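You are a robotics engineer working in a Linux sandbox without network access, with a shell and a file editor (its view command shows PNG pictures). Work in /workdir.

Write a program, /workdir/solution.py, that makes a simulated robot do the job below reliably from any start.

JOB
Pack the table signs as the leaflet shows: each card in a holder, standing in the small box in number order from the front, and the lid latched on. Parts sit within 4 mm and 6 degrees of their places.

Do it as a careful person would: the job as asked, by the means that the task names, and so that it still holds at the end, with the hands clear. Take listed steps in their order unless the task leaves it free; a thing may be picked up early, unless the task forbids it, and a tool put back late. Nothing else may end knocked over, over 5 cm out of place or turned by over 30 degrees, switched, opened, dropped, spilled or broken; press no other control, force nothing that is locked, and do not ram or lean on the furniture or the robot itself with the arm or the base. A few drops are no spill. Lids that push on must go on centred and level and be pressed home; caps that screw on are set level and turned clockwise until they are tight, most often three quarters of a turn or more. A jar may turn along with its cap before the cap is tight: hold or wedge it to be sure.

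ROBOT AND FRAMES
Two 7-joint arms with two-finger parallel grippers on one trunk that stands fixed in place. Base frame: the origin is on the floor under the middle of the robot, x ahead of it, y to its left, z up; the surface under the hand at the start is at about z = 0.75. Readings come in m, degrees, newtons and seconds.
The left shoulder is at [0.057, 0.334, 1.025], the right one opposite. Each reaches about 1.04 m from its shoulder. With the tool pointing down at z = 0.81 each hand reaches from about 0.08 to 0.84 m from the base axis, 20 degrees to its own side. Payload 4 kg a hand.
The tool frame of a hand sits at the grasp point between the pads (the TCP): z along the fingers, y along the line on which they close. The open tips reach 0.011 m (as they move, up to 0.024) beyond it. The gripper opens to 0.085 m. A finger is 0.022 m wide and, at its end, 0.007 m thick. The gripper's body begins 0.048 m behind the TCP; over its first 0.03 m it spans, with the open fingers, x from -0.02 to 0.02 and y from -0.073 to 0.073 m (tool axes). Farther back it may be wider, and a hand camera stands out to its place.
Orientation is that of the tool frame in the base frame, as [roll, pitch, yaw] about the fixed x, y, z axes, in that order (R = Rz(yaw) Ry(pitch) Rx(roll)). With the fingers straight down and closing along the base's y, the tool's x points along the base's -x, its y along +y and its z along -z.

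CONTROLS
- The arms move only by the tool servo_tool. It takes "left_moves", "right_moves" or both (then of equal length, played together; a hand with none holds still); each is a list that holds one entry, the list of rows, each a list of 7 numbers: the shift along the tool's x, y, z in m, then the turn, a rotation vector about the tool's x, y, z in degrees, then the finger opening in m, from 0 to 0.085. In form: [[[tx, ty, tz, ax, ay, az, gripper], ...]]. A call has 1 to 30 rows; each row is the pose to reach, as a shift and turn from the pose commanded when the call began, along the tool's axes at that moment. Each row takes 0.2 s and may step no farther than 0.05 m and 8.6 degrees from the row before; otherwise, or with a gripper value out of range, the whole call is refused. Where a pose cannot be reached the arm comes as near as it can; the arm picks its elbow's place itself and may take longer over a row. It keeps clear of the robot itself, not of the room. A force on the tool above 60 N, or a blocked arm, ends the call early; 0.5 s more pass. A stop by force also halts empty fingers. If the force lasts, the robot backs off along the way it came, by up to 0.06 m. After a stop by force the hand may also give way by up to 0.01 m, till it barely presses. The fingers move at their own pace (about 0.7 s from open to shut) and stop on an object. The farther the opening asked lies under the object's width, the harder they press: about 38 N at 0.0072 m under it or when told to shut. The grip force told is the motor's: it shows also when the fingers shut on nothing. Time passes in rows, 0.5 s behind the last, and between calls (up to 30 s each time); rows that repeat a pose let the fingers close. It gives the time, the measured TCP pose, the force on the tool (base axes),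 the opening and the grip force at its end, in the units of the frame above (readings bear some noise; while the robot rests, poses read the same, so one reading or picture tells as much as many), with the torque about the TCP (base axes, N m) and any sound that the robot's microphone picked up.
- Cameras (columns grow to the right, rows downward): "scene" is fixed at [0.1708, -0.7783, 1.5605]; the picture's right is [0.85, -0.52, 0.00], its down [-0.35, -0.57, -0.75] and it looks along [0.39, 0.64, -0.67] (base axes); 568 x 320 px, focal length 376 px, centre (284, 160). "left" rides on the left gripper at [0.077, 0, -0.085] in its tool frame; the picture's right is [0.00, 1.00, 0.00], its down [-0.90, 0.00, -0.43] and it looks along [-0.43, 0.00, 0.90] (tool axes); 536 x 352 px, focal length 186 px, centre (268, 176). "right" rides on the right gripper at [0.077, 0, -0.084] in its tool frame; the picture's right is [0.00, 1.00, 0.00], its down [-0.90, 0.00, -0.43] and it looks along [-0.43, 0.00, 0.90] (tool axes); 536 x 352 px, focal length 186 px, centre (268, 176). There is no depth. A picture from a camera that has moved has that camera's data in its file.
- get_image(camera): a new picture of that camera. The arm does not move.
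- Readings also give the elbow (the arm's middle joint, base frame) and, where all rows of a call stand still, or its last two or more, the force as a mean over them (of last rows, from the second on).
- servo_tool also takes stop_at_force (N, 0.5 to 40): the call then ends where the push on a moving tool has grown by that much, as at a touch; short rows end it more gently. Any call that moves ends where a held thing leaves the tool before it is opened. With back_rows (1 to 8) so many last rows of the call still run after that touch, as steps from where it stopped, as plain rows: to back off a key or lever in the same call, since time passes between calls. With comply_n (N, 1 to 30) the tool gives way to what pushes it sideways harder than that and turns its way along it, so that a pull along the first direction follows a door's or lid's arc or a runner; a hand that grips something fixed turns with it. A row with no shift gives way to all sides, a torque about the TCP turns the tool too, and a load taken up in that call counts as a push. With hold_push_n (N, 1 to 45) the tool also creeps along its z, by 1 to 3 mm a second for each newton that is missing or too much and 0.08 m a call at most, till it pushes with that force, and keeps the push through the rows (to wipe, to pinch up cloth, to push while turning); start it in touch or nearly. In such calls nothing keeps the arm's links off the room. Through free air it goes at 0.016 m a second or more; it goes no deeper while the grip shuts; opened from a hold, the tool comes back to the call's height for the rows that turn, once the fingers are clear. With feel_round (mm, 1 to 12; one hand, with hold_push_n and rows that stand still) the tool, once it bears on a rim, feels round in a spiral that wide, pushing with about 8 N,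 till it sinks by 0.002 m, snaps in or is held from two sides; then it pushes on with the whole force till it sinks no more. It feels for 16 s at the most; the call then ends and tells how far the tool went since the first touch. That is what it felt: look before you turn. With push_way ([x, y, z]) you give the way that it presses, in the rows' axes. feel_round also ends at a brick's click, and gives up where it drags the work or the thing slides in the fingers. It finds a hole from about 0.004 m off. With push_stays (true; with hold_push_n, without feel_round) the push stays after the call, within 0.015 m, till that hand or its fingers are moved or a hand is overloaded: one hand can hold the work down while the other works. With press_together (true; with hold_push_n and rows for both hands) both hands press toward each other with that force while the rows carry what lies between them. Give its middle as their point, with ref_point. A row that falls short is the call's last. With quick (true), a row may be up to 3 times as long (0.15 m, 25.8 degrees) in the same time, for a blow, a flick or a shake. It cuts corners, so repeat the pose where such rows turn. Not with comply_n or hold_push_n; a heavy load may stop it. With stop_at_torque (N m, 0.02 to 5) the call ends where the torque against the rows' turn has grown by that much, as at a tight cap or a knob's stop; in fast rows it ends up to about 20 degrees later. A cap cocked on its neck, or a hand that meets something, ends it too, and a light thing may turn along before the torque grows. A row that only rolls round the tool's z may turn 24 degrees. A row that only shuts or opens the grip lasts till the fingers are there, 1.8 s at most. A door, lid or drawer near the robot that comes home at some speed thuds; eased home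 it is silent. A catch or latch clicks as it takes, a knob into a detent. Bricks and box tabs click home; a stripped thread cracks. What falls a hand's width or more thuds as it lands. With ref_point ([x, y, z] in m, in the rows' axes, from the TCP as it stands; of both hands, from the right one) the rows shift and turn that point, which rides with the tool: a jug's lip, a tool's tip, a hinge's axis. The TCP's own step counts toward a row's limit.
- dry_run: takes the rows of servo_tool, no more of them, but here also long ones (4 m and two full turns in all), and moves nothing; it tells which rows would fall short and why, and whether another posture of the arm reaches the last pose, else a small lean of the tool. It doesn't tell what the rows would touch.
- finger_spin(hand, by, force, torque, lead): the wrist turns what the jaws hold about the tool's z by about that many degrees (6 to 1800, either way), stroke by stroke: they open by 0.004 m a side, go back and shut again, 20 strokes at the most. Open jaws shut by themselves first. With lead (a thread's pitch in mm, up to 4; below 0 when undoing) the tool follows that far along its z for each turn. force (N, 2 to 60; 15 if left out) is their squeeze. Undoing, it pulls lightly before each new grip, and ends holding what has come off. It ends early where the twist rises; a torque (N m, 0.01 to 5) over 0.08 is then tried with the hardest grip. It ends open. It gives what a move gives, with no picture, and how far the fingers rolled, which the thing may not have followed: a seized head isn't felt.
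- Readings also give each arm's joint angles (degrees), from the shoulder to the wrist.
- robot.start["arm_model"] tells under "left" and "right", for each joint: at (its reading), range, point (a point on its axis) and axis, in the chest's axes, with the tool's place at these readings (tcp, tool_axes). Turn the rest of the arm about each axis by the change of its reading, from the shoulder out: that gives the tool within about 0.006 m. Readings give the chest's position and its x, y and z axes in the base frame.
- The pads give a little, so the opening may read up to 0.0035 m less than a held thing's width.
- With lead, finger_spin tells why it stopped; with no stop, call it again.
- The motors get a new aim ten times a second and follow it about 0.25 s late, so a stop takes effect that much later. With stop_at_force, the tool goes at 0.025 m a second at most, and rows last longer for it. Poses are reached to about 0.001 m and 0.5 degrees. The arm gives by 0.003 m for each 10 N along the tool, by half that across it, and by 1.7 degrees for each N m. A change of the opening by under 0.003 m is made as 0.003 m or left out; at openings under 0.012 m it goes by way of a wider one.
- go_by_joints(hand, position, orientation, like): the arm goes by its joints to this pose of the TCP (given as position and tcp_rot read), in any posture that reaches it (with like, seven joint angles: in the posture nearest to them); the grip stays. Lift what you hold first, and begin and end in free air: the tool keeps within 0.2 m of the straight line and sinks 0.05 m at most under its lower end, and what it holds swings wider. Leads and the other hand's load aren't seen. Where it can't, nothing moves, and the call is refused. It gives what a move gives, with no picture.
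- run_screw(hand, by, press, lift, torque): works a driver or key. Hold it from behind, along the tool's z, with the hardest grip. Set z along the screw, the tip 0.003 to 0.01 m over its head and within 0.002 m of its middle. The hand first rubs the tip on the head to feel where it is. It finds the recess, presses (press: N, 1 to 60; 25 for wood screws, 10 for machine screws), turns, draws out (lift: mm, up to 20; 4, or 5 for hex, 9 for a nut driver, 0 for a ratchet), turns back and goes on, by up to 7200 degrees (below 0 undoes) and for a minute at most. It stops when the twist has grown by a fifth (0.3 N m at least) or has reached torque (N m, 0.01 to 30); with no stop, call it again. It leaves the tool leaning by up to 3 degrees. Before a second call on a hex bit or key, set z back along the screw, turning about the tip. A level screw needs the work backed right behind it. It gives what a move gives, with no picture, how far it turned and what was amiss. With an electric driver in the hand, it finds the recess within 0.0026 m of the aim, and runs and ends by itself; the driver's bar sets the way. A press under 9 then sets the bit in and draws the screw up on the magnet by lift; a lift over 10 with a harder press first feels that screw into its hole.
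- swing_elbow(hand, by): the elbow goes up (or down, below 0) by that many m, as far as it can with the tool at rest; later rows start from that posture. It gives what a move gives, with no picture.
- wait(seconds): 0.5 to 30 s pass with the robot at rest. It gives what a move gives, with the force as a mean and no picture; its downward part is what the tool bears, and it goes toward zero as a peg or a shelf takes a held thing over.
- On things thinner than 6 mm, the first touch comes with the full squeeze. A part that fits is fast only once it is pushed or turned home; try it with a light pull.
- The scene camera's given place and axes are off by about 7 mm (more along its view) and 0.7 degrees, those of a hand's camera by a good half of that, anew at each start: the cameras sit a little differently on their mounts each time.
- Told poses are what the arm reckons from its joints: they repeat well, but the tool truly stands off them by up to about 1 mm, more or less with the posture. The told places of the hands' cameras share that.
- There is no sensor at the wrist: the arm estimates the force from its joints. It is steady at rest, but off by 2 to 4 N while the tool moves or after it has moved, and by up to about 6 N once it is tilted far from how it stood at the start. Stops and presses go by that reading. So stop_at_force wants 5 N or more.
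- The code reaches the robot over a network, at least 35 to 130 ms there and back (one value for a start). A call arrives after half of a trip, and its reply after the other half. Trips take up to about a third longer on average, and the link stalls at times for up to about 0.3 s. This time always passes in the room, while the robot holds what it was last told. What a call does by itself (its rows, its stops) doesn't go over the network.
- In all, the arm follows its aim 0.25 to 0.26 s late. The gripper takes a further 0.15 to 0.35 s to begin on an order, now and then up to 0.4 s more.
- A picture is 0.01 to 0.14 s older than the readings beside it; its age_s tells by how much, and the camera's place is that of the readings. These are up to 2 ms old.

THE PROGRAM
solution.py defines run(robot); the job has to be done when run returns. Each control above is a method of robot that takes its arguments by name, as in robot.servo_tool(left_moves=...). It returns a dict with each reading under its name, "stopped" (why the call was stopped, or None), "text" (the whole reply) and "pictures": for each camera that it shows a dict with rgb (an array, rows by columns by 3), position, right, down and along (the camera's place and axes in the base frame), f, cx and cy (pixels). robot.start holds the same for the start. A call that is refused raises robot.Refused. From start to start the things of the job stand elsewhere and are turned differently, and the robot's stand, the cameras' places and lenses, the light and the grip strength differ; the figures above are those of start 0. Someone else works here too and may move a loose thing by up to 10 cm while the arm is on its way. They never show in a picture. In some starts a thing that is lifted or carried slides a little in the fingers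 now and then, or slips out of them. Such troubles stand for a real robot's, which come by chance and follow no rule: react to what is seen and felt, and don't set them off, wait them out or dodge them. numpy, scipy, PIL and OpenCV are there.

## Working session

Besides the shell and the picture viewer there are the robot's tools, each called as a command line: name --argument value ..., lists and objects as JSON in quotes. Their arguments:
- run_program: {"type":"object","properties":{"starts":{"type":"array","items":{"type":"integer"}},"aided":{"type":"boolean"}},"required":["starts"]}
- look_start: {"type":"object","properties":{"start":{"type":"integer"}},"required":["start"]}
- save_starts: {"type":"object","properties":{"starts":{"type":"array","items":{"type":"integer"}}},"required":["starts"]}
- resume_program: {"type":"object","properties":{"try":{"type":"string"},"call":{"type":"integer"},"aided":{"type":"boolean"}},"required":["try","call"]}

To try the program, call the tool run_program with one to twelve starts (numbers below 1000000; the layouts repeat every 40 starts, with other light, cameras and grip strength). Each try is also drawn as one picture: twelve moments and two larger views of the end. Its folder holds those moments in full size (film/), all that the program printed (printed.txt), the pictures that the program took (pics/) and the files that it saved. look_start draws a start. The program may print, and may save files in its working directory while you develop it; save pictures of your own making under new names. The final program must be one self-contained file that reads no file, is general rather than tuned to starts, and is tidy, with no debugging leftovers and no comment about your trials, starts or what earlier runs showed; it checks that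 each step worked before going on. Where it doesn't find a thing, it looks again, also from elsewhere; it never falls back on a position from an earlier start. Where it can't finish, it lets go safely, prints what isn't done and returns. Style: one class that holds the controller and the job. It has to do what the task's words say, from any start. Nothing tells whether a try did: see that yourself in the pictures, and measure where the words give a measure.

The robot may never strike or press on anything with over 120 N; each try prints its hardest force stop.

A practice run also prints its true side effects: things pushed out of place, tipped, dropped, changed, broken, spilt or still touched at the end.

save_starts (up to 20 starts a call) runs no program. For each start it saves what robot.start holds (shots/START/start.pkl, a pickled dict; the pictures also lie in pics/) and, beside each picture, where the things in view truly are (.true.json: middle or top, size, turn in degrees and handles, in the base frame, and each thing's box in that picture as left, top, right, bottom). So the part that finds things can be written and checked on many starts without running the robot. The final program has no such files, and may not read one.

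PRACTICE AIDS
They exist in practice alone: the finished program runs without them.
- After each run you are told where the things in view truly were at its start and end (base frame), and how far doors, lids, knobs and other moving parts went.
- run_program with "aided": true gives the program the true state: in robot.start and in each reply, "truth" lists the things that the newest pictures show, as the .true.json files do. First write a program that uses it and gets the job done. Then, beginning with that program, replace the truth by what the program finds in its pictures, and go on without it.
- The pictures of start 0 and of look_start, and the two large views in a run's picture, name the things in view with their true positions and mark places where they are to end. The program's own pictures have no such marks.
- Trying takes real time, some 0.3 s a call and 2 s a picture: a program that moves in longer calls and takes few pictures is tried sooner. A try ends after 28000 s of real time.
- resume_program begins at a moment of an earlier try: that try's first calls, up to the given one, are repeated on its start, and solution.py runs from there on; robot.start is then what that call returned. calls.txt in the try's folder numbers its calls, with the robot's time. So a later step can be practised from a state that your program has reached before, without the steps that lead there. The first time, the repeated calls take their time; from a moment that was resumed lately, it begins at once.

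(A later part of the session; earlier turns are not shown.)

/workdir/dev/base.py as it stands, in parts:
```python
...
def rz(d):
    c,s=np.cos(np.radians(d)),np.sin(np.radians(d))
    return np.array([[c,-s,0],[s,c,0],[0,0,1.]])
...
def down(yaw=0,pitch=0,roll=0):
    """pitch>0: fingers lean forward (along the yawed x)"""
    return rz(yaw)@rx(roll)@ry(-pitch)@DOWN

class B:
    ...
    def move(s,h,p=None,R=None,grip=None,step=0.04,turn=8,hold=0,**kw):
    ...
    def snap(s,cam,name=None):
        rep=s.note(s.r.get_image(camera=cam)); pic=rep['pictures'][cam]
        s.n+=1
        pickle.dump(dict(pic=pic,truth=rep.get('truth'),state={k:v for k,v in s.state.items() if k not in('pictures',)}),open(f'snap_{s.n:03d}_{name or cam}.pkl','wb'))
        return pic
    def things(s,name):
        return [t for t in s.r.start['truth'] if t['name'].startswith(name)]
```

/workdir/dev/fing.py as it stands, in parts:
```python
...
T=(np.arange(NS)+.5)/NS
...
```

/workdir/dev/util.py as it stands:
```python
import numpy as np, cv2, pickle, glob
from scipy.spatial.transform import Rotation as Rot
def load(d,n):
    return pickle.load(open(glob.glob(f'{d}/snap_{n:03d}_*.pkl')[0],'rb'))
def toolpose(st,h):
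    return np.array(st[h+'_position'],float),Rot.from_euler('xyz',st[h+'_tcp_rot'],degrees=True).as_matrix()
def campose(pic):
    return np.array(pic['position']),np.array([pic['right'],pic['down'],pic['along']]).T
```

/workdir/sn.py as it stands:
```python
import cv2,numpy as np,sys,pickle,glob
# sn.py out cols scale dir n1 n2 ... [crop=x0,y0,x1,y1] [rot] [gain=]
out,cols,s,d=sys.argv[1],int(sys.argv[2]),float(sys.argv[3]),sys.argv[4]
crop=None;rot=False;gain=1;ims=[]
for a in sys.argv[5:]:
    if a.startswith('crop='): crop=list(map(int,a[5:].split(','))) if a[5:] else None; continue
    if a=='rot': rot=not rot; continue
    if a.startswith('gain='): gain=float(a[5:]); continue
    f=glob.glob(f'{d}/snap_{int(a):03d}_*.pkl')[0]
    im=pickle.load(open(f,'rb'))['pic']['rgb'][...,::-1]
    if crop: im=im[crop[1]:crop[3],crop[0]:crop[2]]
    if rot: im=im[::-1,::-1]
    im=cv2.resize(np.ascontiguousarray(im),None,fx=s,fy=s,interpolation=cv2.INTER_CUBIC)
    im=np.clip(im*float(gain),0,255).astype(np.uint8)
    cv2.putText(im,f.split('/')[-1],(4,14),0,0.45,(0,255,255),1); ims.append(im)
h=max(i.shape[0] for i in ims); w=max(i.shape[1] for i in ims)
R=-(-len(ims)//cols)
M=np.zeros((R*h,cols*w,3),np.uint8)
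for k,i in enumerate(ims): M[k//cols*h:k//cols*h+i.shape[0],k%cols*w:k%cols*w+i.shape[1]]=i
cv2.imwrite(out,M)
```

```bash
cd /workdir/dev; cat >> util.py <<'E'
F=186.2;PP=np.array([267.5,175.5])
_cal={}
def calib(D,h):
    import fing,os
    if (D,h) not in _cal:
        M=pickle.load(open('/workdir/dev/fing.pkl','rb'))[0]
        g=cv2.cvtColor(cv2.imread(f'{D}/pics/000_{h}.png'),cv2.COLOR_BGR2GRAY).astype(float)
        x=fing.fit(g,M,None,(5,3,2,2))[0]
        _cal[D,h]=fing.cam(x)
    return _cal[D,h]
class V:
    def __init__(s,D,n):
        d=load(D,n);s.d=d;s.rgb=d['pic']['rgb'];c,C=campose(d['pic'])
        s.h=min(('left','right'),key=lambda h:np.linalg.norm(toolpose(d['state'],h)[0]-c))
        s.p,s.R=toolpose(d['state'],s.h);ch,Ch=calib(D,s.h)
        s.c=s.p+s.R@ch;s.C=s.R@Ch
    def proj(s,P):
        q=(np.asarray(P)-s.c)@s.C;return PP+F*q[...,:2]/q[...,2:]
    def ray(s,uv): return s.C@np.r_[(np.array(uv)-PP)/F,1]
    def plane(s,o,ex,ey,xr,yr,ppm,grid=10,gain=1):
        X,Y=np.meshgrid(xr[0]+(np.arange((xr[1]-xr[0])*ppm)+.5)/ppm,yr[0]+(np.arange((yr[1]-yr[0])*ppm)+.5)/ppm)
        uv=s.proj(np.array(o)+X[...,None]*np.array(ex)/1000+Y[...,None]*np.array(ey)/1000).astype(np.float32)
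        im=cv2.remap(np.ascontiguousarray(s.rgb[...,::-1]),uv[...,0],uv[...,1],cv2.INTER_CUBIC)
        im=np.clip(im*float(gain),0,255).astype(np.uint8)
        if grid:
            xs=[x for x in range(xr[0],xr[1]) if x%grid==0];ys=[y for y in range(yr[0],yr[1]) if y%grid==0]
            for x in xs:
                for y in ys: cv2.circle(im,(int((x-xr[0])*ppm),int((y-yr[0])*ppm)),1,(0,0,255),-1)
                cv2.putText(im,str(x),(int((x-xr[0])*ppm)-10,12),0,0.35,(0,255,255),1)
            for y in ys: cv2.putText(im,str(y),(2,int((y-yr[0])*ppm)+4),0,0.35,(0,255,255),1)
        return im
def tile(ims,cols,out):
    h=max(i.shape[0] for i in ims); w=max(i.shape[1] for i in ims)
    R=-(-len(ims)//cols)
    M=np.zeros((R*h,cols*w,3),np.uint8)
    for k,i in enumerate(ims): M[k//cols*h:k//cols*h+i.shape[0],k%cols*w:k%cols*w+i.shape[1]]=i
    cv2.imwrite(out,M)
E
python3 - <<'E'
import pickle,numpy as np,json
M,X=pickle.load(open('fing.pkl','rb'))
for k in range(40):
    print(k,np.round(X[1+2*k,6],2),np.round(X[2+2*k,6],2),end=' | ')
E
cat > e3.py <<'E'
def campose(c,R):
    return np.array(c)-R@np.array([0.077,0,-0.085])
def run(robot):
    b=B(robot)
    box=b.things('small clear')[0]; c=np.array(box['centre']); c[2]=0; yaw=box['yaw']+90; Z=rz(yaw)
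    W=lambda x,y,z:c+Z@np.array([x,y,z])
    b.move('right',(0.4,-0.5,1.1),down(0,0))
    b.move('left',(0.45,0.1,1.0),down(0,0))
    for (x,y,z,pit) in [(-0.02,0,0.90,0),(-0.02,0.05,0.90,0),(0.0,-0.05,0.90,0)]:
        b.move('left',W(x,y,z),down(yaw,pit),hold=2); b.snap('left','box')
    b.move('left',W(0,0,0.93),down(yaw+90,-25),hold=2); b.snap('left','box')
    b.move('left',W(0,0,0.87),down(yaw+90,-25),grip=0.03,hold=2); b.snap('left','box')
    b.move('left',W(0,0.03,0.82),down(yaw+90,-25),grip=0.02,hold=2); b.snap('left','box')
    b.move('left',W(0,0.03,0.93),down(yaw+90,-25),grip=0.085,hold=2)
    b.move('left',W(-0.05,0.12,0.95),down(yaw,0),hold=2)
    for (x,y,z,pit) in [(-0.16,0.12,0.93,40),(-0.16,0.115,0.88,50),(-0.15,0.115,0.85,60)]:
        R=down(yaw,pit); b.move('left',campose(W(x,y,z),R),R,grip=0.085,hold=2); b.snap('left','latch')
    b.move('left',W(-0.05,0.12,0.95),down(yaw,0),hold=2)
    b.move('left',W(0.0,0.12,0.87),down(yaw,0),hold=2); b.snap('left','latch')
    b.move('left',W(0.0,0.12,1.0),down(yaw,0),hold=2)
    b.move('left',(0.45,0.3,1.0),down(0,0))
    for (x,y,z,pit) in [(-0.16,-0.12,0.93,40),(-0.16,-0.125,0.87,50),(-0.17,-0.125,0.825,65)]:
        R=down(yaw,pit); b.move('right',campose(W(x,y,z),R),R,grip=0.085,hold=2); b.snap('right','latch')
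    lid=b.things('lid')[0]; c=np.array(lid['centre']); c[2]=0; yaw=(lid['yaw']+45)%90-45; Z=rz(yaw)
    b.move('right',W(-0.05,0,0.95),down(yaw,30))
    b.move('right',W(0,0,0.87),down(yaw,0),hold=2); b.snap('right','lid')
    R=down(yaw,55); b.move('right',campose(W(-0.16,0,0.82),R),R,hold=2); b.snap('right','lid')
    b.move('right',W(0,0,0.87),down(yaw,0),hold=2)
    b.move('right',W(0,0,0.87),down(yaw+90,0),hold=2); b.snap('right','lid')
E
```

```text
0 0.16 -0.1 | 1 0.14 -0.07 | 2 0.1 -0.0 | 3 0.17 0.11 | 4 0.02 0.02 | 5 0.02 -0.25 | 6 -0.07 0.03 | 7 -0.16 -0.01 | 8 -0.14 0.15 | 9 0.01 -0.0 | 10 -0.01 -0.28 | 11 0.13 0.05 | 12 0.17 0.2 | 13 -0.15 0.0 | 14 -0.2 0.18 | 15 -0.01 0.04 | 16 -0.18 -0.24 | 17 0.03 0.09 | 18 0.04 -0.01 | 19 0.02 -0.04 | 20 -0.01 -0.1 | 21 -0.24 0.21 | 22 -0.02 -0.24 | 23 0.11 -0.39 | 24 -0.3 -0.31 | 25 -0.01 -0.21 | 26 0.13 0.11 | 27 -0.0 -0.0 | 28 0.17 0.18 | 29 0.02 0.16 | 30 -0.0 -0.29 | 31 0.02 0.07 | 32 0.12 -0.09 | 33 0.01 0.05 | 34 -0.09 -0.33 | 35 -0.01 0.12 | 36 -0.03 0.15 | 37 0.12 0.16 | 38 -0.02 0.17 | 39 0.16 -0.19 | 
```

```bash
cd /workdir; sed -i 's/(-0.17,-0.125,0.825,65)/(-0.16,-0.125,0.836,65)/' dev/e3.py; cat dev/base.py dev/e3.py > solution.py
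```

```text
(no output)
```

run_program --starts '[12]' --aided true

```text
start 12: the program ran to its end; ended at 48 s after 41 calls; force stops 0; side effects: none; picture: runs/006_start12/film.png
truly, at the start (base frame, m): small clear box middle [0.601, -0.08, 0.797], turned -88.0 degrees; lid with the black handle middle [0.623, -0.382, 0.769], turned 168.0 degrees; acrylic sign holder middle [0.515, 0.156, 0.781], turned -100.0 degrees; red table card middle [0.564, 0.34, 0.791], turned -5.0 degrees; acrylic sign holder middle [0.586, 0.142, 0.781], turned -94.0 degrees; yellow table card middle [0.558, 0.28, 0.791], turned -5.0 degrees; acrylic sign holder middle [0.658, 0.127, 0.781], turned -80.0 degrees; green table card middle [0.566, 0.369, 0.791], turned -5.0 degrees; acrylic sign holder middle [0.851, 0.093, 0.781], turned -120.0 degrees; blue table card middle [0.56, 0.306, 0.791], turned -5.0 degrees; right latch of the small box middle [0.606, -0.194, 0.81], turned to 158.0 degrees (shut 0.0, open 158.0); left latch of the small box middle [0.596, 0.033, 0.81], turned to 158.0 degrees (shut 0.0, open 158.0); card rack middle [0.562, 0.323, 0.76], turned -5.0 degrees; marker pack middle [0.565, 0.435, 0.759], turned -3.0 degrees
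truly, at the end (base frame, m): small clear box middle [0.601, -0.08, 0.797], turned -88.0 degrees; lid with the black handle middle [0.623, -0.382, 0.769], turned 168.0 degrees; acrylic sign holder middle [0.515, 0.156, 0.781], turned -100.0 degrees; red table card middle [0.564, 0.34, 0.791], turned -5.0 degrees; acrylic sign holder middle [0.586, 0.142, 0.781], turned -94.0 degrees; yellow table card middle [0.558, 0.28, 0.791], turned -5.0 degrees; acrylic sign holder middle [0.658, 0.127, 0.781], turned -80.0 degrees; green table card middle [0.566, 0.369, 0.791], turned -5.0 degrees; acrylic sign holder middle [0.851, 0.093, 0.781], turned -120.0 degrees; blue table card middle [0.56, 0.306, 0.791], turned -5.0 degrees; right latch of the small box middle [0.606, -0.194, 0.81], turned to 158.0 degrees (shut 0.0, open 158.0); table sign leaflet middle [0.848, -0.322, 0.895], turned -88.0 degrees; card rack middle [0.562, 0.323, 0.76], turned -5.0 degrees; marker pack middle [0.565, 0.435, 0.759], turned -3.0 degrees; left latch of the small box middle [0.596, 0.033, 0.81], turned to 158.0 degrees (shut 0.0, open 158.0); red timer middle [0.715, 0.435, 0.759], turned -95.0 degrees
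truly, parts that move: right latch of the small box turns from 0 (shut) to 158 (open) degrees: 158 at the start, 158 to 158 on the way, 158 at the end; left latch of the small box turns from 0 (shut) to 158 (open) degrees: 158 at the start, 158 to 158 on the way, 158 at the end; brown kit box inner wall turns from 90 (shut) to 0 (open) degrees: -0 at the start, -0 to -0 on the way, -0 at the end; brown kit box wall top turns from 90 (shut) to 0 (open) degrees: -0 at the start, -0 to -0 on the way, -0 at the end
1, 50.8, 67.7, 30.4] t 16.6
mv left to [0.5468 0.0382 0.95  ] err [ 42.8 -68.2 -15.5] 73.6 F [1.8, 0.1, -1.6] gap 0.0851 gf 0.1 j [175.3, -70.2, 90.5, 64.1, 59.4, 81.4, 46.4] t 17.9
mv left to [0.5505 0.0383 0.9144] err [ 39.  -67.1  19.9] 88.3 F [1.0, -0.4, -0.9] gap 0.0851 gf 0.1 j [175.3, -69.9, 90.6, 64.7, 60.0, 81.2, 46.9] t 18.7
mv left to [0.5516 0.0333 0.8843] err [ 38.9 -60.2  48.7] 93.1 F [-0.7, -1.0, -0.5] gap 0.0851 gf 0.1 j [175.4, -69.6, 91.0, 65.0, 60.6, 81.3, 47.2] t 19.6
mv left to [0.5591 0.0336 0.8742] err [ 30.  -56.6  56.6] 95.6 F [-1.3, 1.2, -0.9] gap 0.0851 gf 0.1 j [175.3, -68.8, 91.5, 67.1, 62.2, 80.8, 48.3] t 20.6
mv left to [0.5468 0.0382 0.95  ] err [ 40.9 -56.5 -17.4] 65.5 F [2.2, -0.4, -1.7] gap 0.0851 gf 0.0 j [175.3, -70.3, 88.2, 67.0, 65.1, 83.8, 50.4] t 21.7
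mv left to [0.5968 0.0399 0.87  ] err [ -8.4 -50.4  55.4] 58.2 F [-0.3, -0.9, -1.0] gap 0.0851 gf 0.1 j [175.4, -67.6, 94.6, 66.2, 59.5, 81.5, 60.4] t 22.7
mv left to [0.5968 0.0399 1.    ] err [ -8.4 -45.5 -69.7] 54.8 F [0.2, -0.5, -1.0] gap 0.0851 gf 0.0 j [175.4, -69.5, 90.1, 65.5, 63.4, 85.6, 62.7] t 23.7
mv left to [0.45 0.3  1.  ] err [-1.   0.9 -0.5] 0.4 F [1.1, -0.3, -0.5] gap 0.0851 gf 0.0 j [133.8, -58.6, 70.8, 101.1, 55.2, 99.7, 116.6] t 26.1
mv right to [ 0.5588 -0.2015  0.9144] err [ 0.4 -1.3  1.2] 0.4 F [-1.0, 0.4, -0.1] gap 0.0851 gf 0.1 j [-18.1, 33.3, -55.4, 124.3, 102.3, 40.8, 69.4] t 30.3
mv right to [ 0.56   -0.2065  0.8743] err [ 0.5  0.2 -0.8] 0.4 F [-0.8, 0.2, -0.7] gap 0.0851 gf 0.1 j [-14.5, 47.5, -54.5, 135.2, 132.6, 63.5, 43.9] t 32.0
mv right to [ 0.555  -0.2067  0.8699] err [-0.5 -0.2  0.2] 0.3 F [-0.7, -0.2, -0.3] gap 0.0851 gf 0.0 j [-1.3, 57.6, -40.2, 143.9, 149.7, 91.8, 23.8] t 33.7
mv right to [ 0.5741 -0.3716  0.95  ] err [-0.4 -1.2  0.3] 0.2 F [-0.2, -0.6, -1.1] gap 0.0851 gf 0.1 j [-49.4, 37.2, -72.1, 112.3, 73.4, 47.4, 107.6] t 36.3
mv right to [ 0.623 -0.382  0.87 ] err [0.1 1.  0.1] 0.2 F [0.4, -0.7, 0.1] gap 0.0851 gf 0.1 j [-33.5, 60.0, -65.4, 74.0, 53.9, 77.9, 138.1] t 38.1
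mv right to [ 0.5778 -0.3724  0.8343] err [0.4 0.1 0.2] 0.1 F [0.3, 0.3, -1.0] gap 0.0851 gf 0.0 j [-34.0, 60.9, -52.3, 138.6, 148.8, 77.1, 42.4] t 41.3
mv right to [ 0.623 -0.382  0.87 ] err [-0.6  0.  -0.1] 0.4 F [-0.4, 0.2, 0.3] gap 0.0851 gf 0.1 j [-34.4, 61.7, -68.8, 74.1, 56.7, 79.8, 137.1] t 44.4
mv right to [ 0.623 -0.382  0.87 ] err [-2.4  1.1 -0.6] 41.7 F [1.2, -1.1, -0.2] gap 0.0851 gf 0.1 j [-31.2, 90.2, -118.6, 74.3, 98.6, 117.5, 175.4] t 47.4
```

```bash
cd /workdir; head -12 runs/006_start12/printed.txt | cut -c1-200; python3 - <<'E'
import pickle
for k in range(40):
    d=pickle.load(open(f'shots/{k}/start.pkl','rb'))
    print(k,d['left_position'],d['left_joint angles'],d['right_position'],d['right_joint angles'])
E
```

```text
mv right to [ 0.4 -0.5  1.1] err [ 0.4  1.3 -0.3] 0.1 F [-1.1, -0.4, 0.7] gap 0.0851 gf 0.0 j [-79.0, 29.6, -85.7, 85.0, 29.6, 92.2, 175.3] t 3.7
mv left to [0.45 0.1  1.  ] err [ 0.  -0.5 -0.7] 0.2 F [1.0, 0.8, -1.2] gap 0.0851 gf 0.2 j [164.7, -47.0, 93.7, 89.2, 46.9, 88.0, 108.4] t 5.6
mv left to [ 0.581  -0.0807  0.9   ] err [-87.7 122.6  67.4] 1.5 F [-0.3, 2.3, -1.0] gap 0.0851 gf 0.1 j [175.5, -59.0, 91.3, 79.0, 59.3, 94.4, 104.2] t 7.1
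mv left to [ 0.5793 -0.0307  0.9   ] err [-85.1  72.1  67.4] 1.0 F [-1.6, 1.3, -0.4] gap 0.0851 gf 0.1 j [175.6, -59.0, 91.5, 78.8, 59.3, 94.4, 103.8] t 8.1
mv left to [ 0.6027 -0.13    0.9   ] err [-106.8  171.1   67.4] 1.3 F [0.5, 0.6, 0.4] gap 0.0851 gf 0.0 j [175.2, -59.1, 91.3, 79.0, 59.5, 93.9, 104.0] t 9.0
mv left to [ 0.601 -0.08   0.93 ] err [-100.4  116.6   35.7] 89.4 F [1.0, 1.8, -1.9] gap 0.0851 gf 0.0 j [175.3, -60.2, 90.7, 77.6, 59.6, 94.0, 100.9] t 9.9
mv left to [ 0.601 -0.08   0.87 ] err [-94.8 112.5  91. ] 84.8 F [0.2, 0.6, -1.5] gap 0.0304 gf 0.1 j [175.3, -57.9, 95.9, 77.0, 55.8, 89.5, 99.3] t 11.5
mv left to [ 0.6  -0.05  0.82] err [-0.7 -0.3 -0.1] 0.2 F [-1.1, 1.0, -1.4] gap 0.0205 gf 0.1 j [174.0, -73.1, 106.8, 74.0, 56.6, 57.1, 29.2] t 14.8
mv left to [ 0.6  -0.05  0.93] err [-0.9 -0.2 -0.2] 0.2 F [0.2, 1.7, -0.8] gap 0.0851 gf 0.1 j [174.3, -65.4, 100.9, 68.1, 50.8, 67.7, 30.4] t 16.6
mv left to [0.5468 0.0382 0.95  ] err [ 42.8 -68.2 -15.5] 73.6 F [1.8, 0.1, -1.6] gap 0.0851 gf 0.1 j [175.3, -70.2, 90.5, 64.1, 59.4, 81.4, 46.4] t 17.9
mv left to [0.5505 0.0383 0.9144] err [ 39.  -67.1  19.9] 88.3 F [1.0, -0.4, -0.9] gap 0.0851 gf 0.1 j [175.3, -69.9, 90.6, 64.7, 60.0, 81.2, 46.9] t 18.7
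mv left to [0.5516 0.0333 0.8843] err [ 38.9 -60.2  48.7] 93.1 F [-0.7, -1.0, -0.5] gap 0.0851 gf 0.1 j [175.4, -69.6, 91.0, 65.0, 60.6, 81.3, 47.2] t 19.6
0 [0.4904, 0.3171, 1.0982] [-40.3, 32.9, -76.2, 76.3, 32.0, 94.1, 149.2] [0.44, -0.1354, 1.0531] [0.3, 20.6, -38.2, 84.6, 12.7, 79.2, 140.9]
1 [0.4299, 0.1638, 1.0775] [-17.3, 22.8, -61.1, 84.4, 19.9, 84.5, 136.2] [0.3944, -0.2361, 1.1332] [-44.6, 21.9, -86.8, 84.3, 21.9, 94.1, 139.7]
2 [0.4724, 0.2691, 1.0432] [-23.0, 20.9, -44.5, 87.8, 14.9, 77.4, 157.2] [0.4463, -0.1098, 1.0935] [8.7, 21.0, -31.8, 75.1, 10.9, 86.8, 140.8]
3 [0.4833, 0.2485, 1.0765] [-9.3, 18.9, -28.8, 80.4, 9.0, 82.9, 160.8] [0.4197, -0.1888, 1.1231] [-15.4, 15.0, -49.3, 80.3, 11.4, 89.7, 147.0]
4 [0.4436, 0.1217, 1.0494] [2.9, 21.9, -37.4, 83.4, 13.3, 79.1, 139.2] [0.4202, -0.1858, 1.0903] [-21.5, 18.8, -59.7, 85.3, 16.1, 85.1, 142.2]
5 [0.4451, 0.312, 1.0807] [-49.1, 32.1, -86.3, 87.1, 32.1, 90.4, 143.7] [0.4456, -0.1128, 1.0965] [12.2, 19.8, -25.5, 75.0, 8.4, 87.0, 143.2]
6 [0.4238, 0.6325, 1.0466] [-21.7, 24.0, 28.5, 78.1, -11.3, 80.7, -130.1] [0.4119, -0.2046, 1.107] [-31.7, 20.8, -73.0, 84.9, 19.8, 88.8, 139.5]
7 [0.4329, 0.1566, 1.0924] [3.2, 15.8, -29.4, 81.6, 7.7, 84.6, 147.6] [0.4197, -0.1881, 1.0711] [-15.7, 16.1, -48.9, 88.8, 12.2, 80.6, 145.9]
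8 [0.4487, 0.1044, 1.0382] [9.4, 22.9, -30.8, 82.7, 11.8, 77.6, 139.2] [0.495, -0.2239, 1.0357] [-20.2, 29.0, -54.5, 82.7, 23.5, 80.4, 145.3]
9 [0.4414, 0.1295, 1.123] [4.7, 19.3, -34.5, 72.4, 10.8, 91.5, 142.7] [0.3922, -0.2391, 1.1276] [-45.6, 18.8, -82.9, 85.7, 18.6, 91.8, 143.7]
10 [0.4392, 0.1365, 1.1084] [7.9, 17.5, -27.2, 76.2, 7.9, 88.2, 145.7] [0.4093, -0.2096, 1.1319] [-29.7, 16.4, -65.6, 81.2, 14.8, 91.7, 145.5]
11 [0.458, 0.2925, 1.0728] [135.3, -50.3, 71.7, 89.0, 49.0, 104.6, 123.6] [0.3662, -0.0852, 1.1366] [36.5, 10.7, -2.4, 77.9, 0.4, 91.4, 141.1]
12 [0.3873, 0.2485, 1.1244] [132.0, -38.4, 68.0, 90.3, 36.2, 103.3, 120.2] [0.4327, -0.1549, 1.1024] [-0.3, 16.6, -35.1, 79.7, 9.4, 86.6, 145.9]
13 [0.4351, 0.6204, 1.043] [-23.6, 23.6, 22.2, 78.4, -8.8, 79.7, -134.4] [0.4924, -0.2302, 1.0597] [-23.8, 29.8, -61.3, 79.9, 25.9, 85.2, 143.7]
14 [0.5002, 0.2105, 1.0607] [-11.5, 25.7, -42.5, 77.6, 17.2, 83.2, 150.0] [0.425, -0.1755, 1.1326] [-4.5, 14.4, -36.8, 77.0, 8.6, 91.3, 148.7]
15 [0.4158, 0.1968, 1.1126] [-30.3, 23.6, -76.4, 82.8, 22.9, 91.2, 135.5] [0.4445, -0.1173, 1.0949] [8.4, 20.1, -30.5, 75.8, 10.1, 86.8, 142.0]
16 [0.4508, 0.0904, 1.0572] [16.7, 22.3, -22.3, 78.3, 8.4, 81.0, 141.2] [0.4115, -0.2056, 1.0802] [-28.3, 17.7, -63.8, 89.5, 16.0, 82.7, 143.6]
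17 [0.3094, 0.5739, 1.0505] [-42.3, 6.1, 2.6, 99.2, -0.3, 74.6, -135.1] [0.4288, -0.1651, 1.1107] [-3.2, 15.7, -37.1, 79.5, 9.4, 87.9, 146.8]
18 [0.4709, 0.272, 1.0418] [-10.0, 17.1, -24.1, 88.7, 7.1, 75.8, 165.1] [0.4431, -0.1217, 1.0745] [5.1, 20.6, -34.3, 79.7, 11.5, 83.2, 141.1]
19 [0.4717, 0.3293, 1.1002] [47.4, 22.1, 70.9, 82.6, -20.8, 89.8, -157.7] [0.4472, -0.1072, 1.1206] [14.1, 20.2, -24.2, 69.9, 8.1, 91.6, 143.2]
20 [0.4219, 0.6363, 1.0396] [-28.6, 23.5, 18.3, 78.7, -7.4, 79.0, -133.1] [0.4915, -0.2305, 1.0466] [-23.0, 29.1, -58.4, 82.2, 24.7, 82.3, 144.8]
21 [0.4265, 0.6305, 1.0478] [-28.2, 23.2, 17.5, 77.4, -6.8, 80.4, -134.4] [0.407, -0.214, 1.0995] [-23.2, 12.5, -51.9, 87.6, 9.8, 84.6, 151.1]
22 [0.4506, 0.598, 1.0484] [-21.3, 23.3, 20.6, 77.6, -8.1, 80.5, -138.2] [0.3918, -0.241, 1.1255] [-46.6, 23.5, -90.2, 86.3, 23.6, 93.4, 137.8]
23 [0.4278, 0.3361, 1.1129] [-54.7, 36.2, -98.5, 84.8, 36.3, 99.1, 140.9] [0.4537, -0.0739, 1.0989] [25.2, 22.3, -12.5, 69.4, 4.8, 88.7, 143.1]
24 [0.4341, 0.1519, 1.1337] [6.8, 15.6, -26.1, 73.9, 6.8, 92.0, 148.3] [0.3963, -0.2336, 1.1162] [-42.5, 17.4, -77.6, 87.0, 17.0, 89.1, 145.1]
25 [0.4922, 0.2301, 1.0268] [-19.1, 27.1, -49.7, 85.0, 20.9, 77.6, 148.0] [0.4904, -0.2338, 1.0528] [-24.5, 29.4, -60.7, 81.6, 25.5, 83.6, 144.2]
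26 [0.4204, 0.1862, 1.1211] [1.1, 11.8, -26.2, 80.7, 5.2, 88.7, 153.1] [0.409, -0.209, 1.0867] [-21.9, 13.2, -51.4, 89.2, 10.4, 82.4, 149.9]
27 [0.4263, 0.1722, 1.1322] [5.6, 13.0, -23.2, 76.9, 5.1, 91.1, 151.8] [0.4207, -0.1846, 1.1141] [-13.6, 15.1, -47.4, 81.4, 11.1, 88.1, 147.0]
28 [0.4315, 0.1579, 1.0772] [-15.7, 23.4, -60.6, 83.6, 20.3, 84.9, 135.4] [0.4953, -0.2226, 1.0592] [-23.3, 31.5, -63.7, 79.1, 27.9, 86.2, 141.3]
29 [0.4706, 0.2718, 1.0756] [-7.9, 15.7, -21.4, 83.8, 5.7, 81.6, 166.5] [0.5088, -0.1909, 1.0321] [-9.2, 28.8, -43.2, 79.1, 19.6, 79.7, 146.1]
30 [0.4527, 0.0797, 1.092] [20.3, 22.5, -19.1, 71.2, 7.2, 87.5, 141.6] [0.4758, -0.2629, 1.041] [-34.9, 32.7, -73.2, 86.9, 31.4, 83.6, 140.7]
31 [0.3902, 0.2428, 1.1356] [3.6, 4.2, -12.0, 85.9, 0.9, 90.1, 164.5] [0.437, -0.142, 1.0639] [-2.6, 20.1, -41.4, 83.9, 13.3, 80.9, 140.9]
32 [0.4835, 0.2483, 1.0773] [-5.7, 18.3, -23.5, 80.4, 7.2, 82.8, 162.4] [0.3728, -0.0492, 1.0632] [33.3, 15.9, -11.5, 85.0, 3.3, 79.4, 135.0]
33 [0.4491, 0.0998, 1.1095] [15.2, 20.9, -23.7, 70.9, 8.2, 89.8, 142.4] [0.4927, -0.2292, 1.0332] [-21.0, 28.4, -54.2, 83.8, 23.1, 79.5, 145.9]
34 [0.3969, 0.2316, 1.1267] [-36.9, 12.8, -66.2, 85.0, 11.6, 89.6, 151.1] [0.4467, -0.109, 1.0911] [12.0, 20.4, -26.5, 75.3, 9.0, 86.3, 142.3]
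35 [0.4272, 0.1715, 1.0849] [-2.4, 14.7, -33.6, 84.9, 8.0, 82.6, 148.7] [0.4277, -0.1693, 1.1093] [-10.8, 17.2, -47.6, 80.2, 12.6, 87.9, 144.0]
36 [0.4898, 0.2353, 1.0436] [-3.0, 20.1, -21.8, 83.9, 7.5, 77.4, 160.8] [0.4095, -0.2102, 1.1208] [-34.0, 21.0, -76.1, 83.1, 20.4, 91.5, 139.4]
37 [0.3005, 0.5828, 1.0533] [-49.1, 6.2, -2.7, 98.7, 0.3, 75.1, -133.7] [0.416, -0.1965, 1.1168] [-25.4, 18.0, -63.5, 82.2, 16.0, 89.5, 142.9]
38 [0.4359, 0.1459, 1.0553] [3.5, 18.0, -30.8, 85.9, 9.3, 78.7, 145.0] [0.4099, -0.2084, 1.0877] [-33.0, 20.9, -73.0, 88.5, 20.0, 85.4, 139.5]
39 [0.4895, 0.2365, 1.0574] [-8.8, 20.9, -30.7, 81.8, 10.7, 80.2, 158.0] [0.479, -0.2572, 1.0295] [-33.0, 32.8, -70.7, 87.7, 31.2, 81.6, 140.5]
```

```bash
cd /workdir; D=runs/006_start12; ls $D | tr '\n' ' '; python3 sn.py v/m.png 3 1.2 $D 4 5 6 9 10 11 12 13 14 15 16
```

```text
calls.txt film film.png pics printed.txt snap_001_box.pkl snap_002_box.pkl snap_003_box.pkl snap_004_box.pkl snap_005_box.pkl snap_006_box.pkl snap_007_latch.pkl snap_008_latch.pkl snap_009_latch.pkl snap_010_latch.pkl snap_011_latch.pkl snap_012_latch.pkl snap_013_latch.pkl snap_014_lid.pkl snap_015_lid.pkl snap_016_lid.pkl solution.py 
```

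View /workdir/v/m.png

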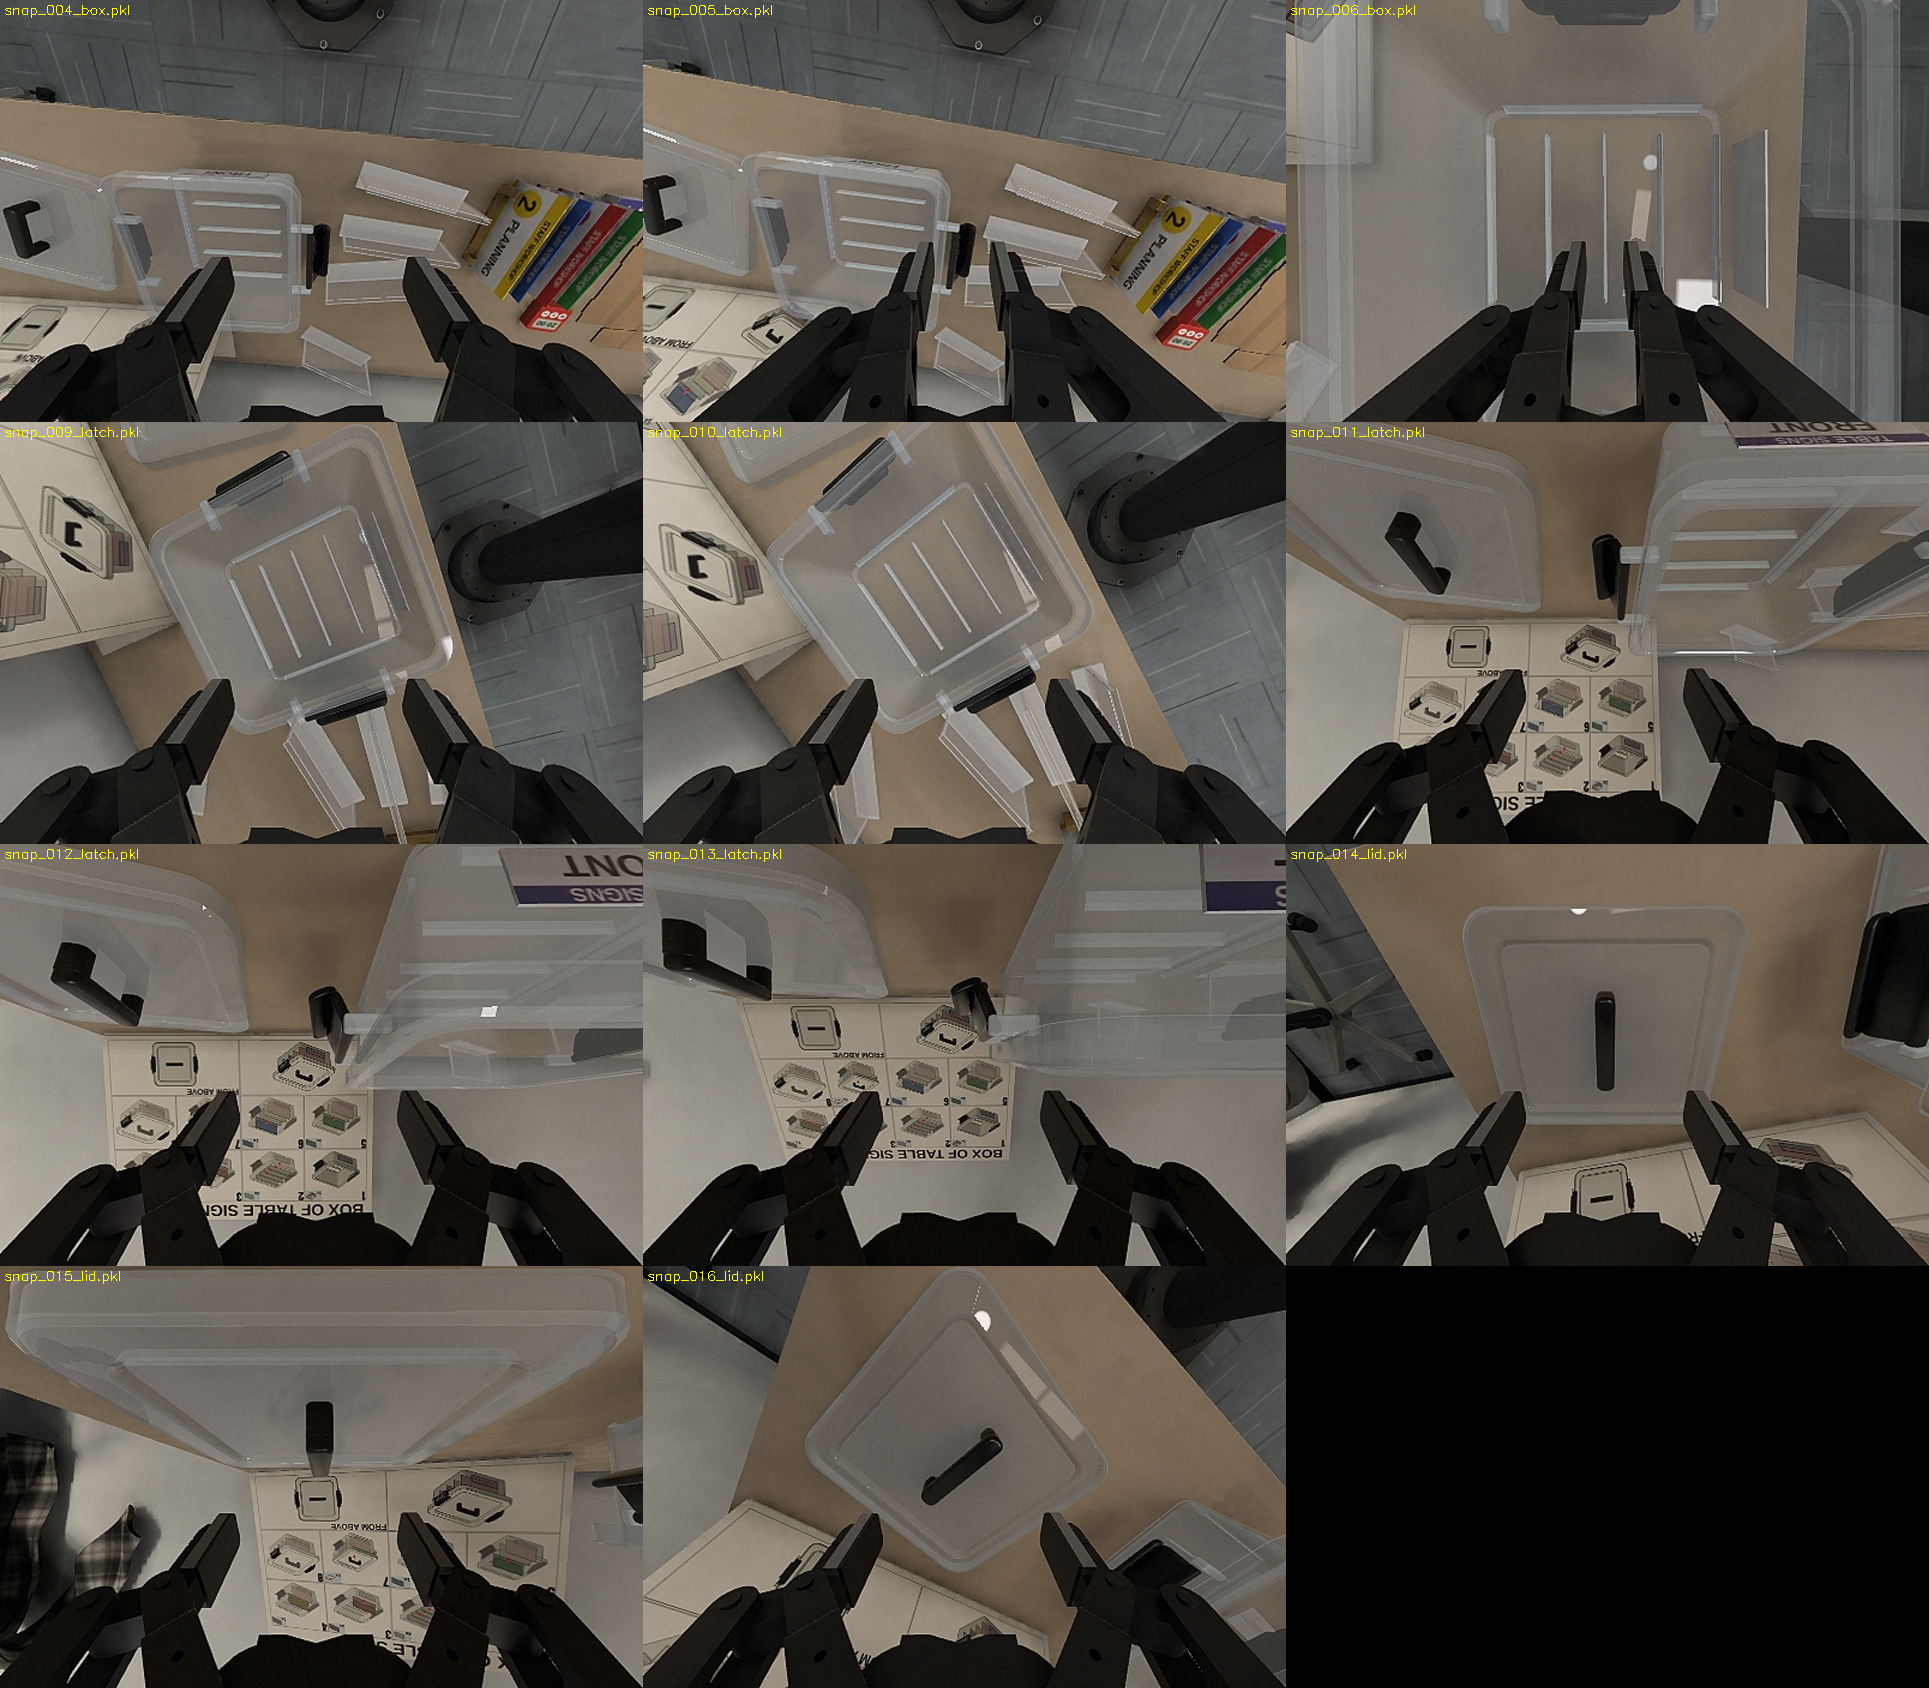

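```bash
cd /workdir/dev; cat > t2.py <<'E'
from util import *
from base import rz
D='../runs/006_start12'
Z=rz(2.4);o=np.array([0.601,-0.080,0])
ex,ey,ez=Z.T
a=V(D,6).plane(o+[0,0,.756],ey,ex,(-100,100),(-100,100),4.7,gain=1.6)
b=V(D,9).plane(o+[0,0,.756],ey,ex,(-100,100),(-100,100),4.7,gain=1.6)
c=V(D,13).plane(o-0.036*ex+[0,0,.75],-ey,-ez,(70,160),(-115,-20),9,gain=2.2,grid=5)
d=V(D,12).plane(o-0.036*ex+[0,0,.75],-ey,-ez,(70,160),(-115,-20),9,gain=2.2,grid=5)
tile([a,b,c,d],2,'../v/m.png')
for n in (6,9,12,13): print(Z.T@(V(D,n).c-o))
E
python3 t2.py
```

```text
[[  9.7   -47.848   8.776   9.7   -43.253   8.769]
 [  6.146 -42.65    9.829  -6.587 -42.65    9.99 ]
 [-10.686 -42.65    5.478 -11.738 -42.65  -24.253]
 [  7.    -55.403 -22.68    7.    -55.545  -1.545]
 [  7.    -66.163 -33.155   7.    -60.893 -31.465]
 [ 12.    -70.912 -59.439  12.    -73.159 -38.826]
 [-12.    -61.915 -41.65  -12.    -60.511 -50.63 ]
 [ 16.7   -33.76  -62.064  16.7   -40.145 -54.508]
 [ 16.7   -31.616 -46.263  16.7   -21.448 -57.966]
 [ 10.492 -14.119 -49.     10.496  -7.44  -49.   ]
 [  9.7    -5.727 -48.944   9.7    -1.673 -50.154]
 [ 10.4   -14.627 -50.618  10.4   -14.68  -49.327]]
[-0.001 -0.005  0.92 ]
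[-0.039  0.017  1.024]
[-0.158 -0.123  0.87 ]
[-0.16  -0.123  0.839]
```

View /workdir/v/m.png

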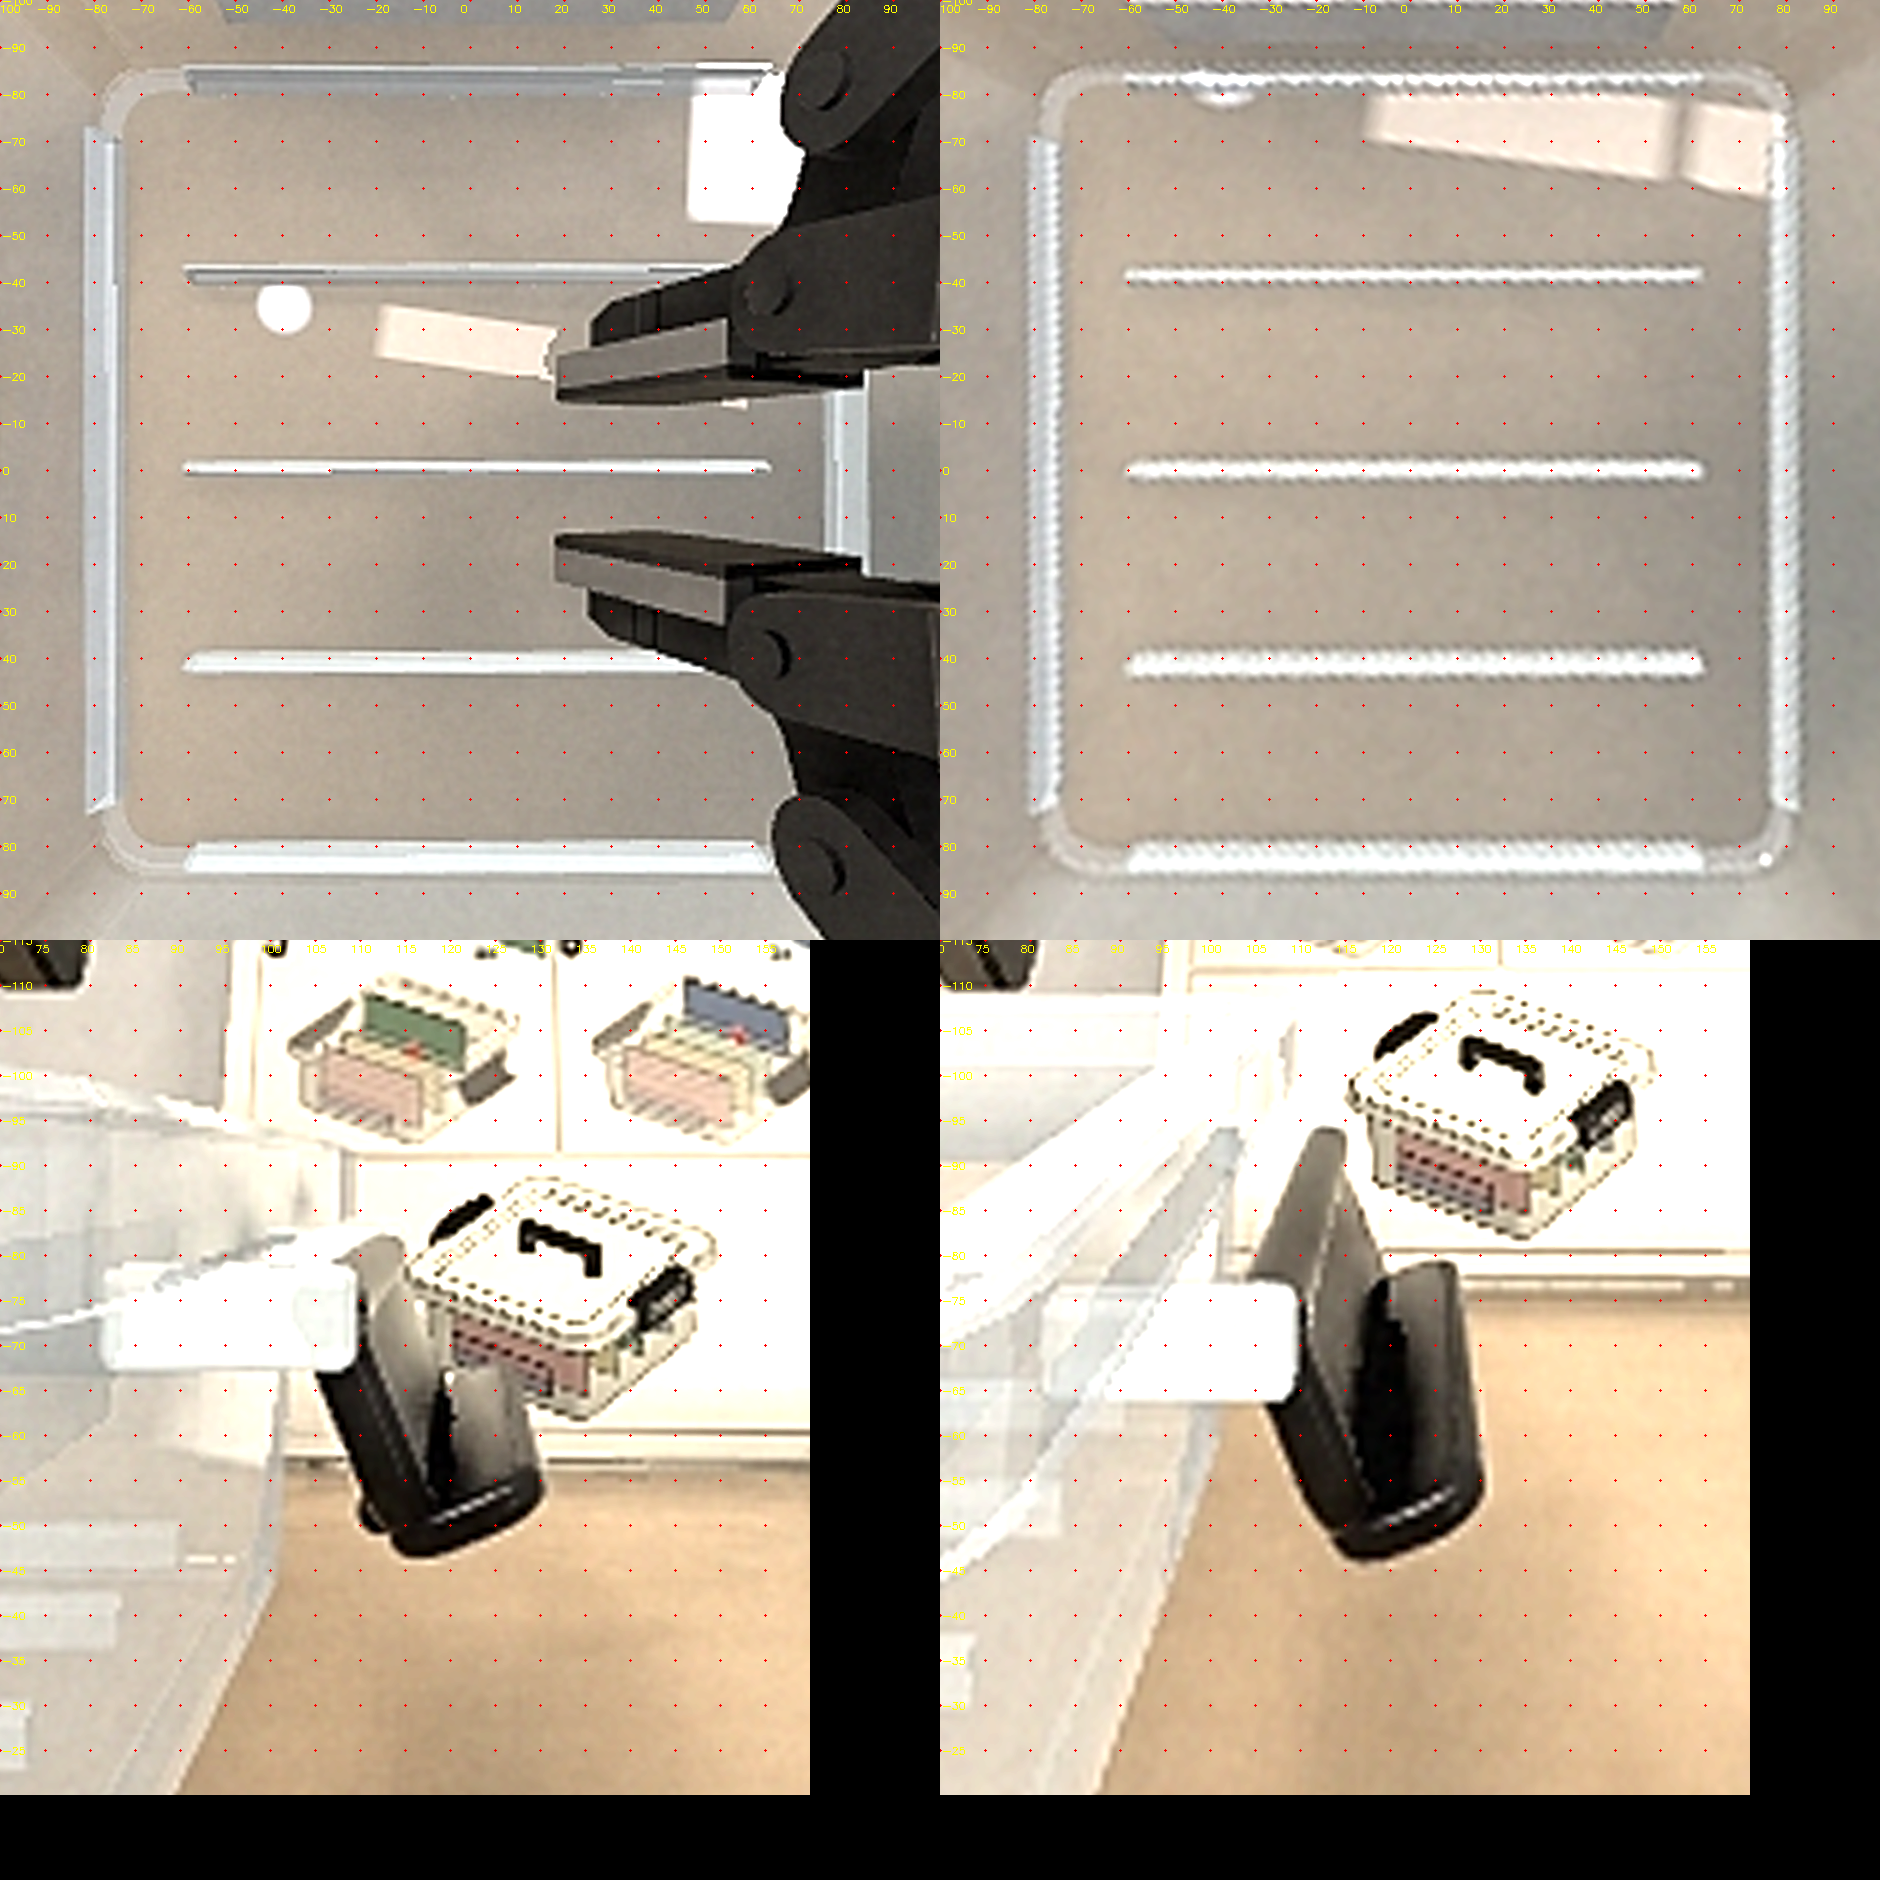

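```bash
cd /workdir/dev; sed -i 's/^print(M0.reshape.*//' fing.py; cat > t2.py <<'E'
from util import *
from base import rz
D='../runs/006_start12'
Z=rz(2.4);o=np.array([0.601,-0.0795,0])
ex,ey,ez=Z.T
a=V(D,10).plane(o+[0,0,.845],ey,ex,(-135,135),(-115,115),3.5,gain=1.6)
Z=rz(-12);o=np.array([0.623,-0.382,0])
ex,ey,ez=Z.T
b=V(D,14).plane(o+[0,0,.764],ey,ex,(-135,135),(-115,115),3.5,gain=1.6)
c=V(D,16).plane(o+[0,0,.788],ey,ex,(-50,50),(-55,55),6,gain=1.6,grid=5)
d=V(D,15).plane(o-0.103*ex+[0,0,.75],-ey,-ez,(-120,0),(-60,10),7.5,gain=2.0,grid=5)
tile([a,b,c,d],2,'../v/m.png')
for n in (14,15,16): print(Z.T@(V(D,n).c-o))
E
python3 t2.py
```

```text
[-0.075  0.003  0.955]
[-0.158  0.002  0.822]
[-0.053 -0.054  0.954]
```

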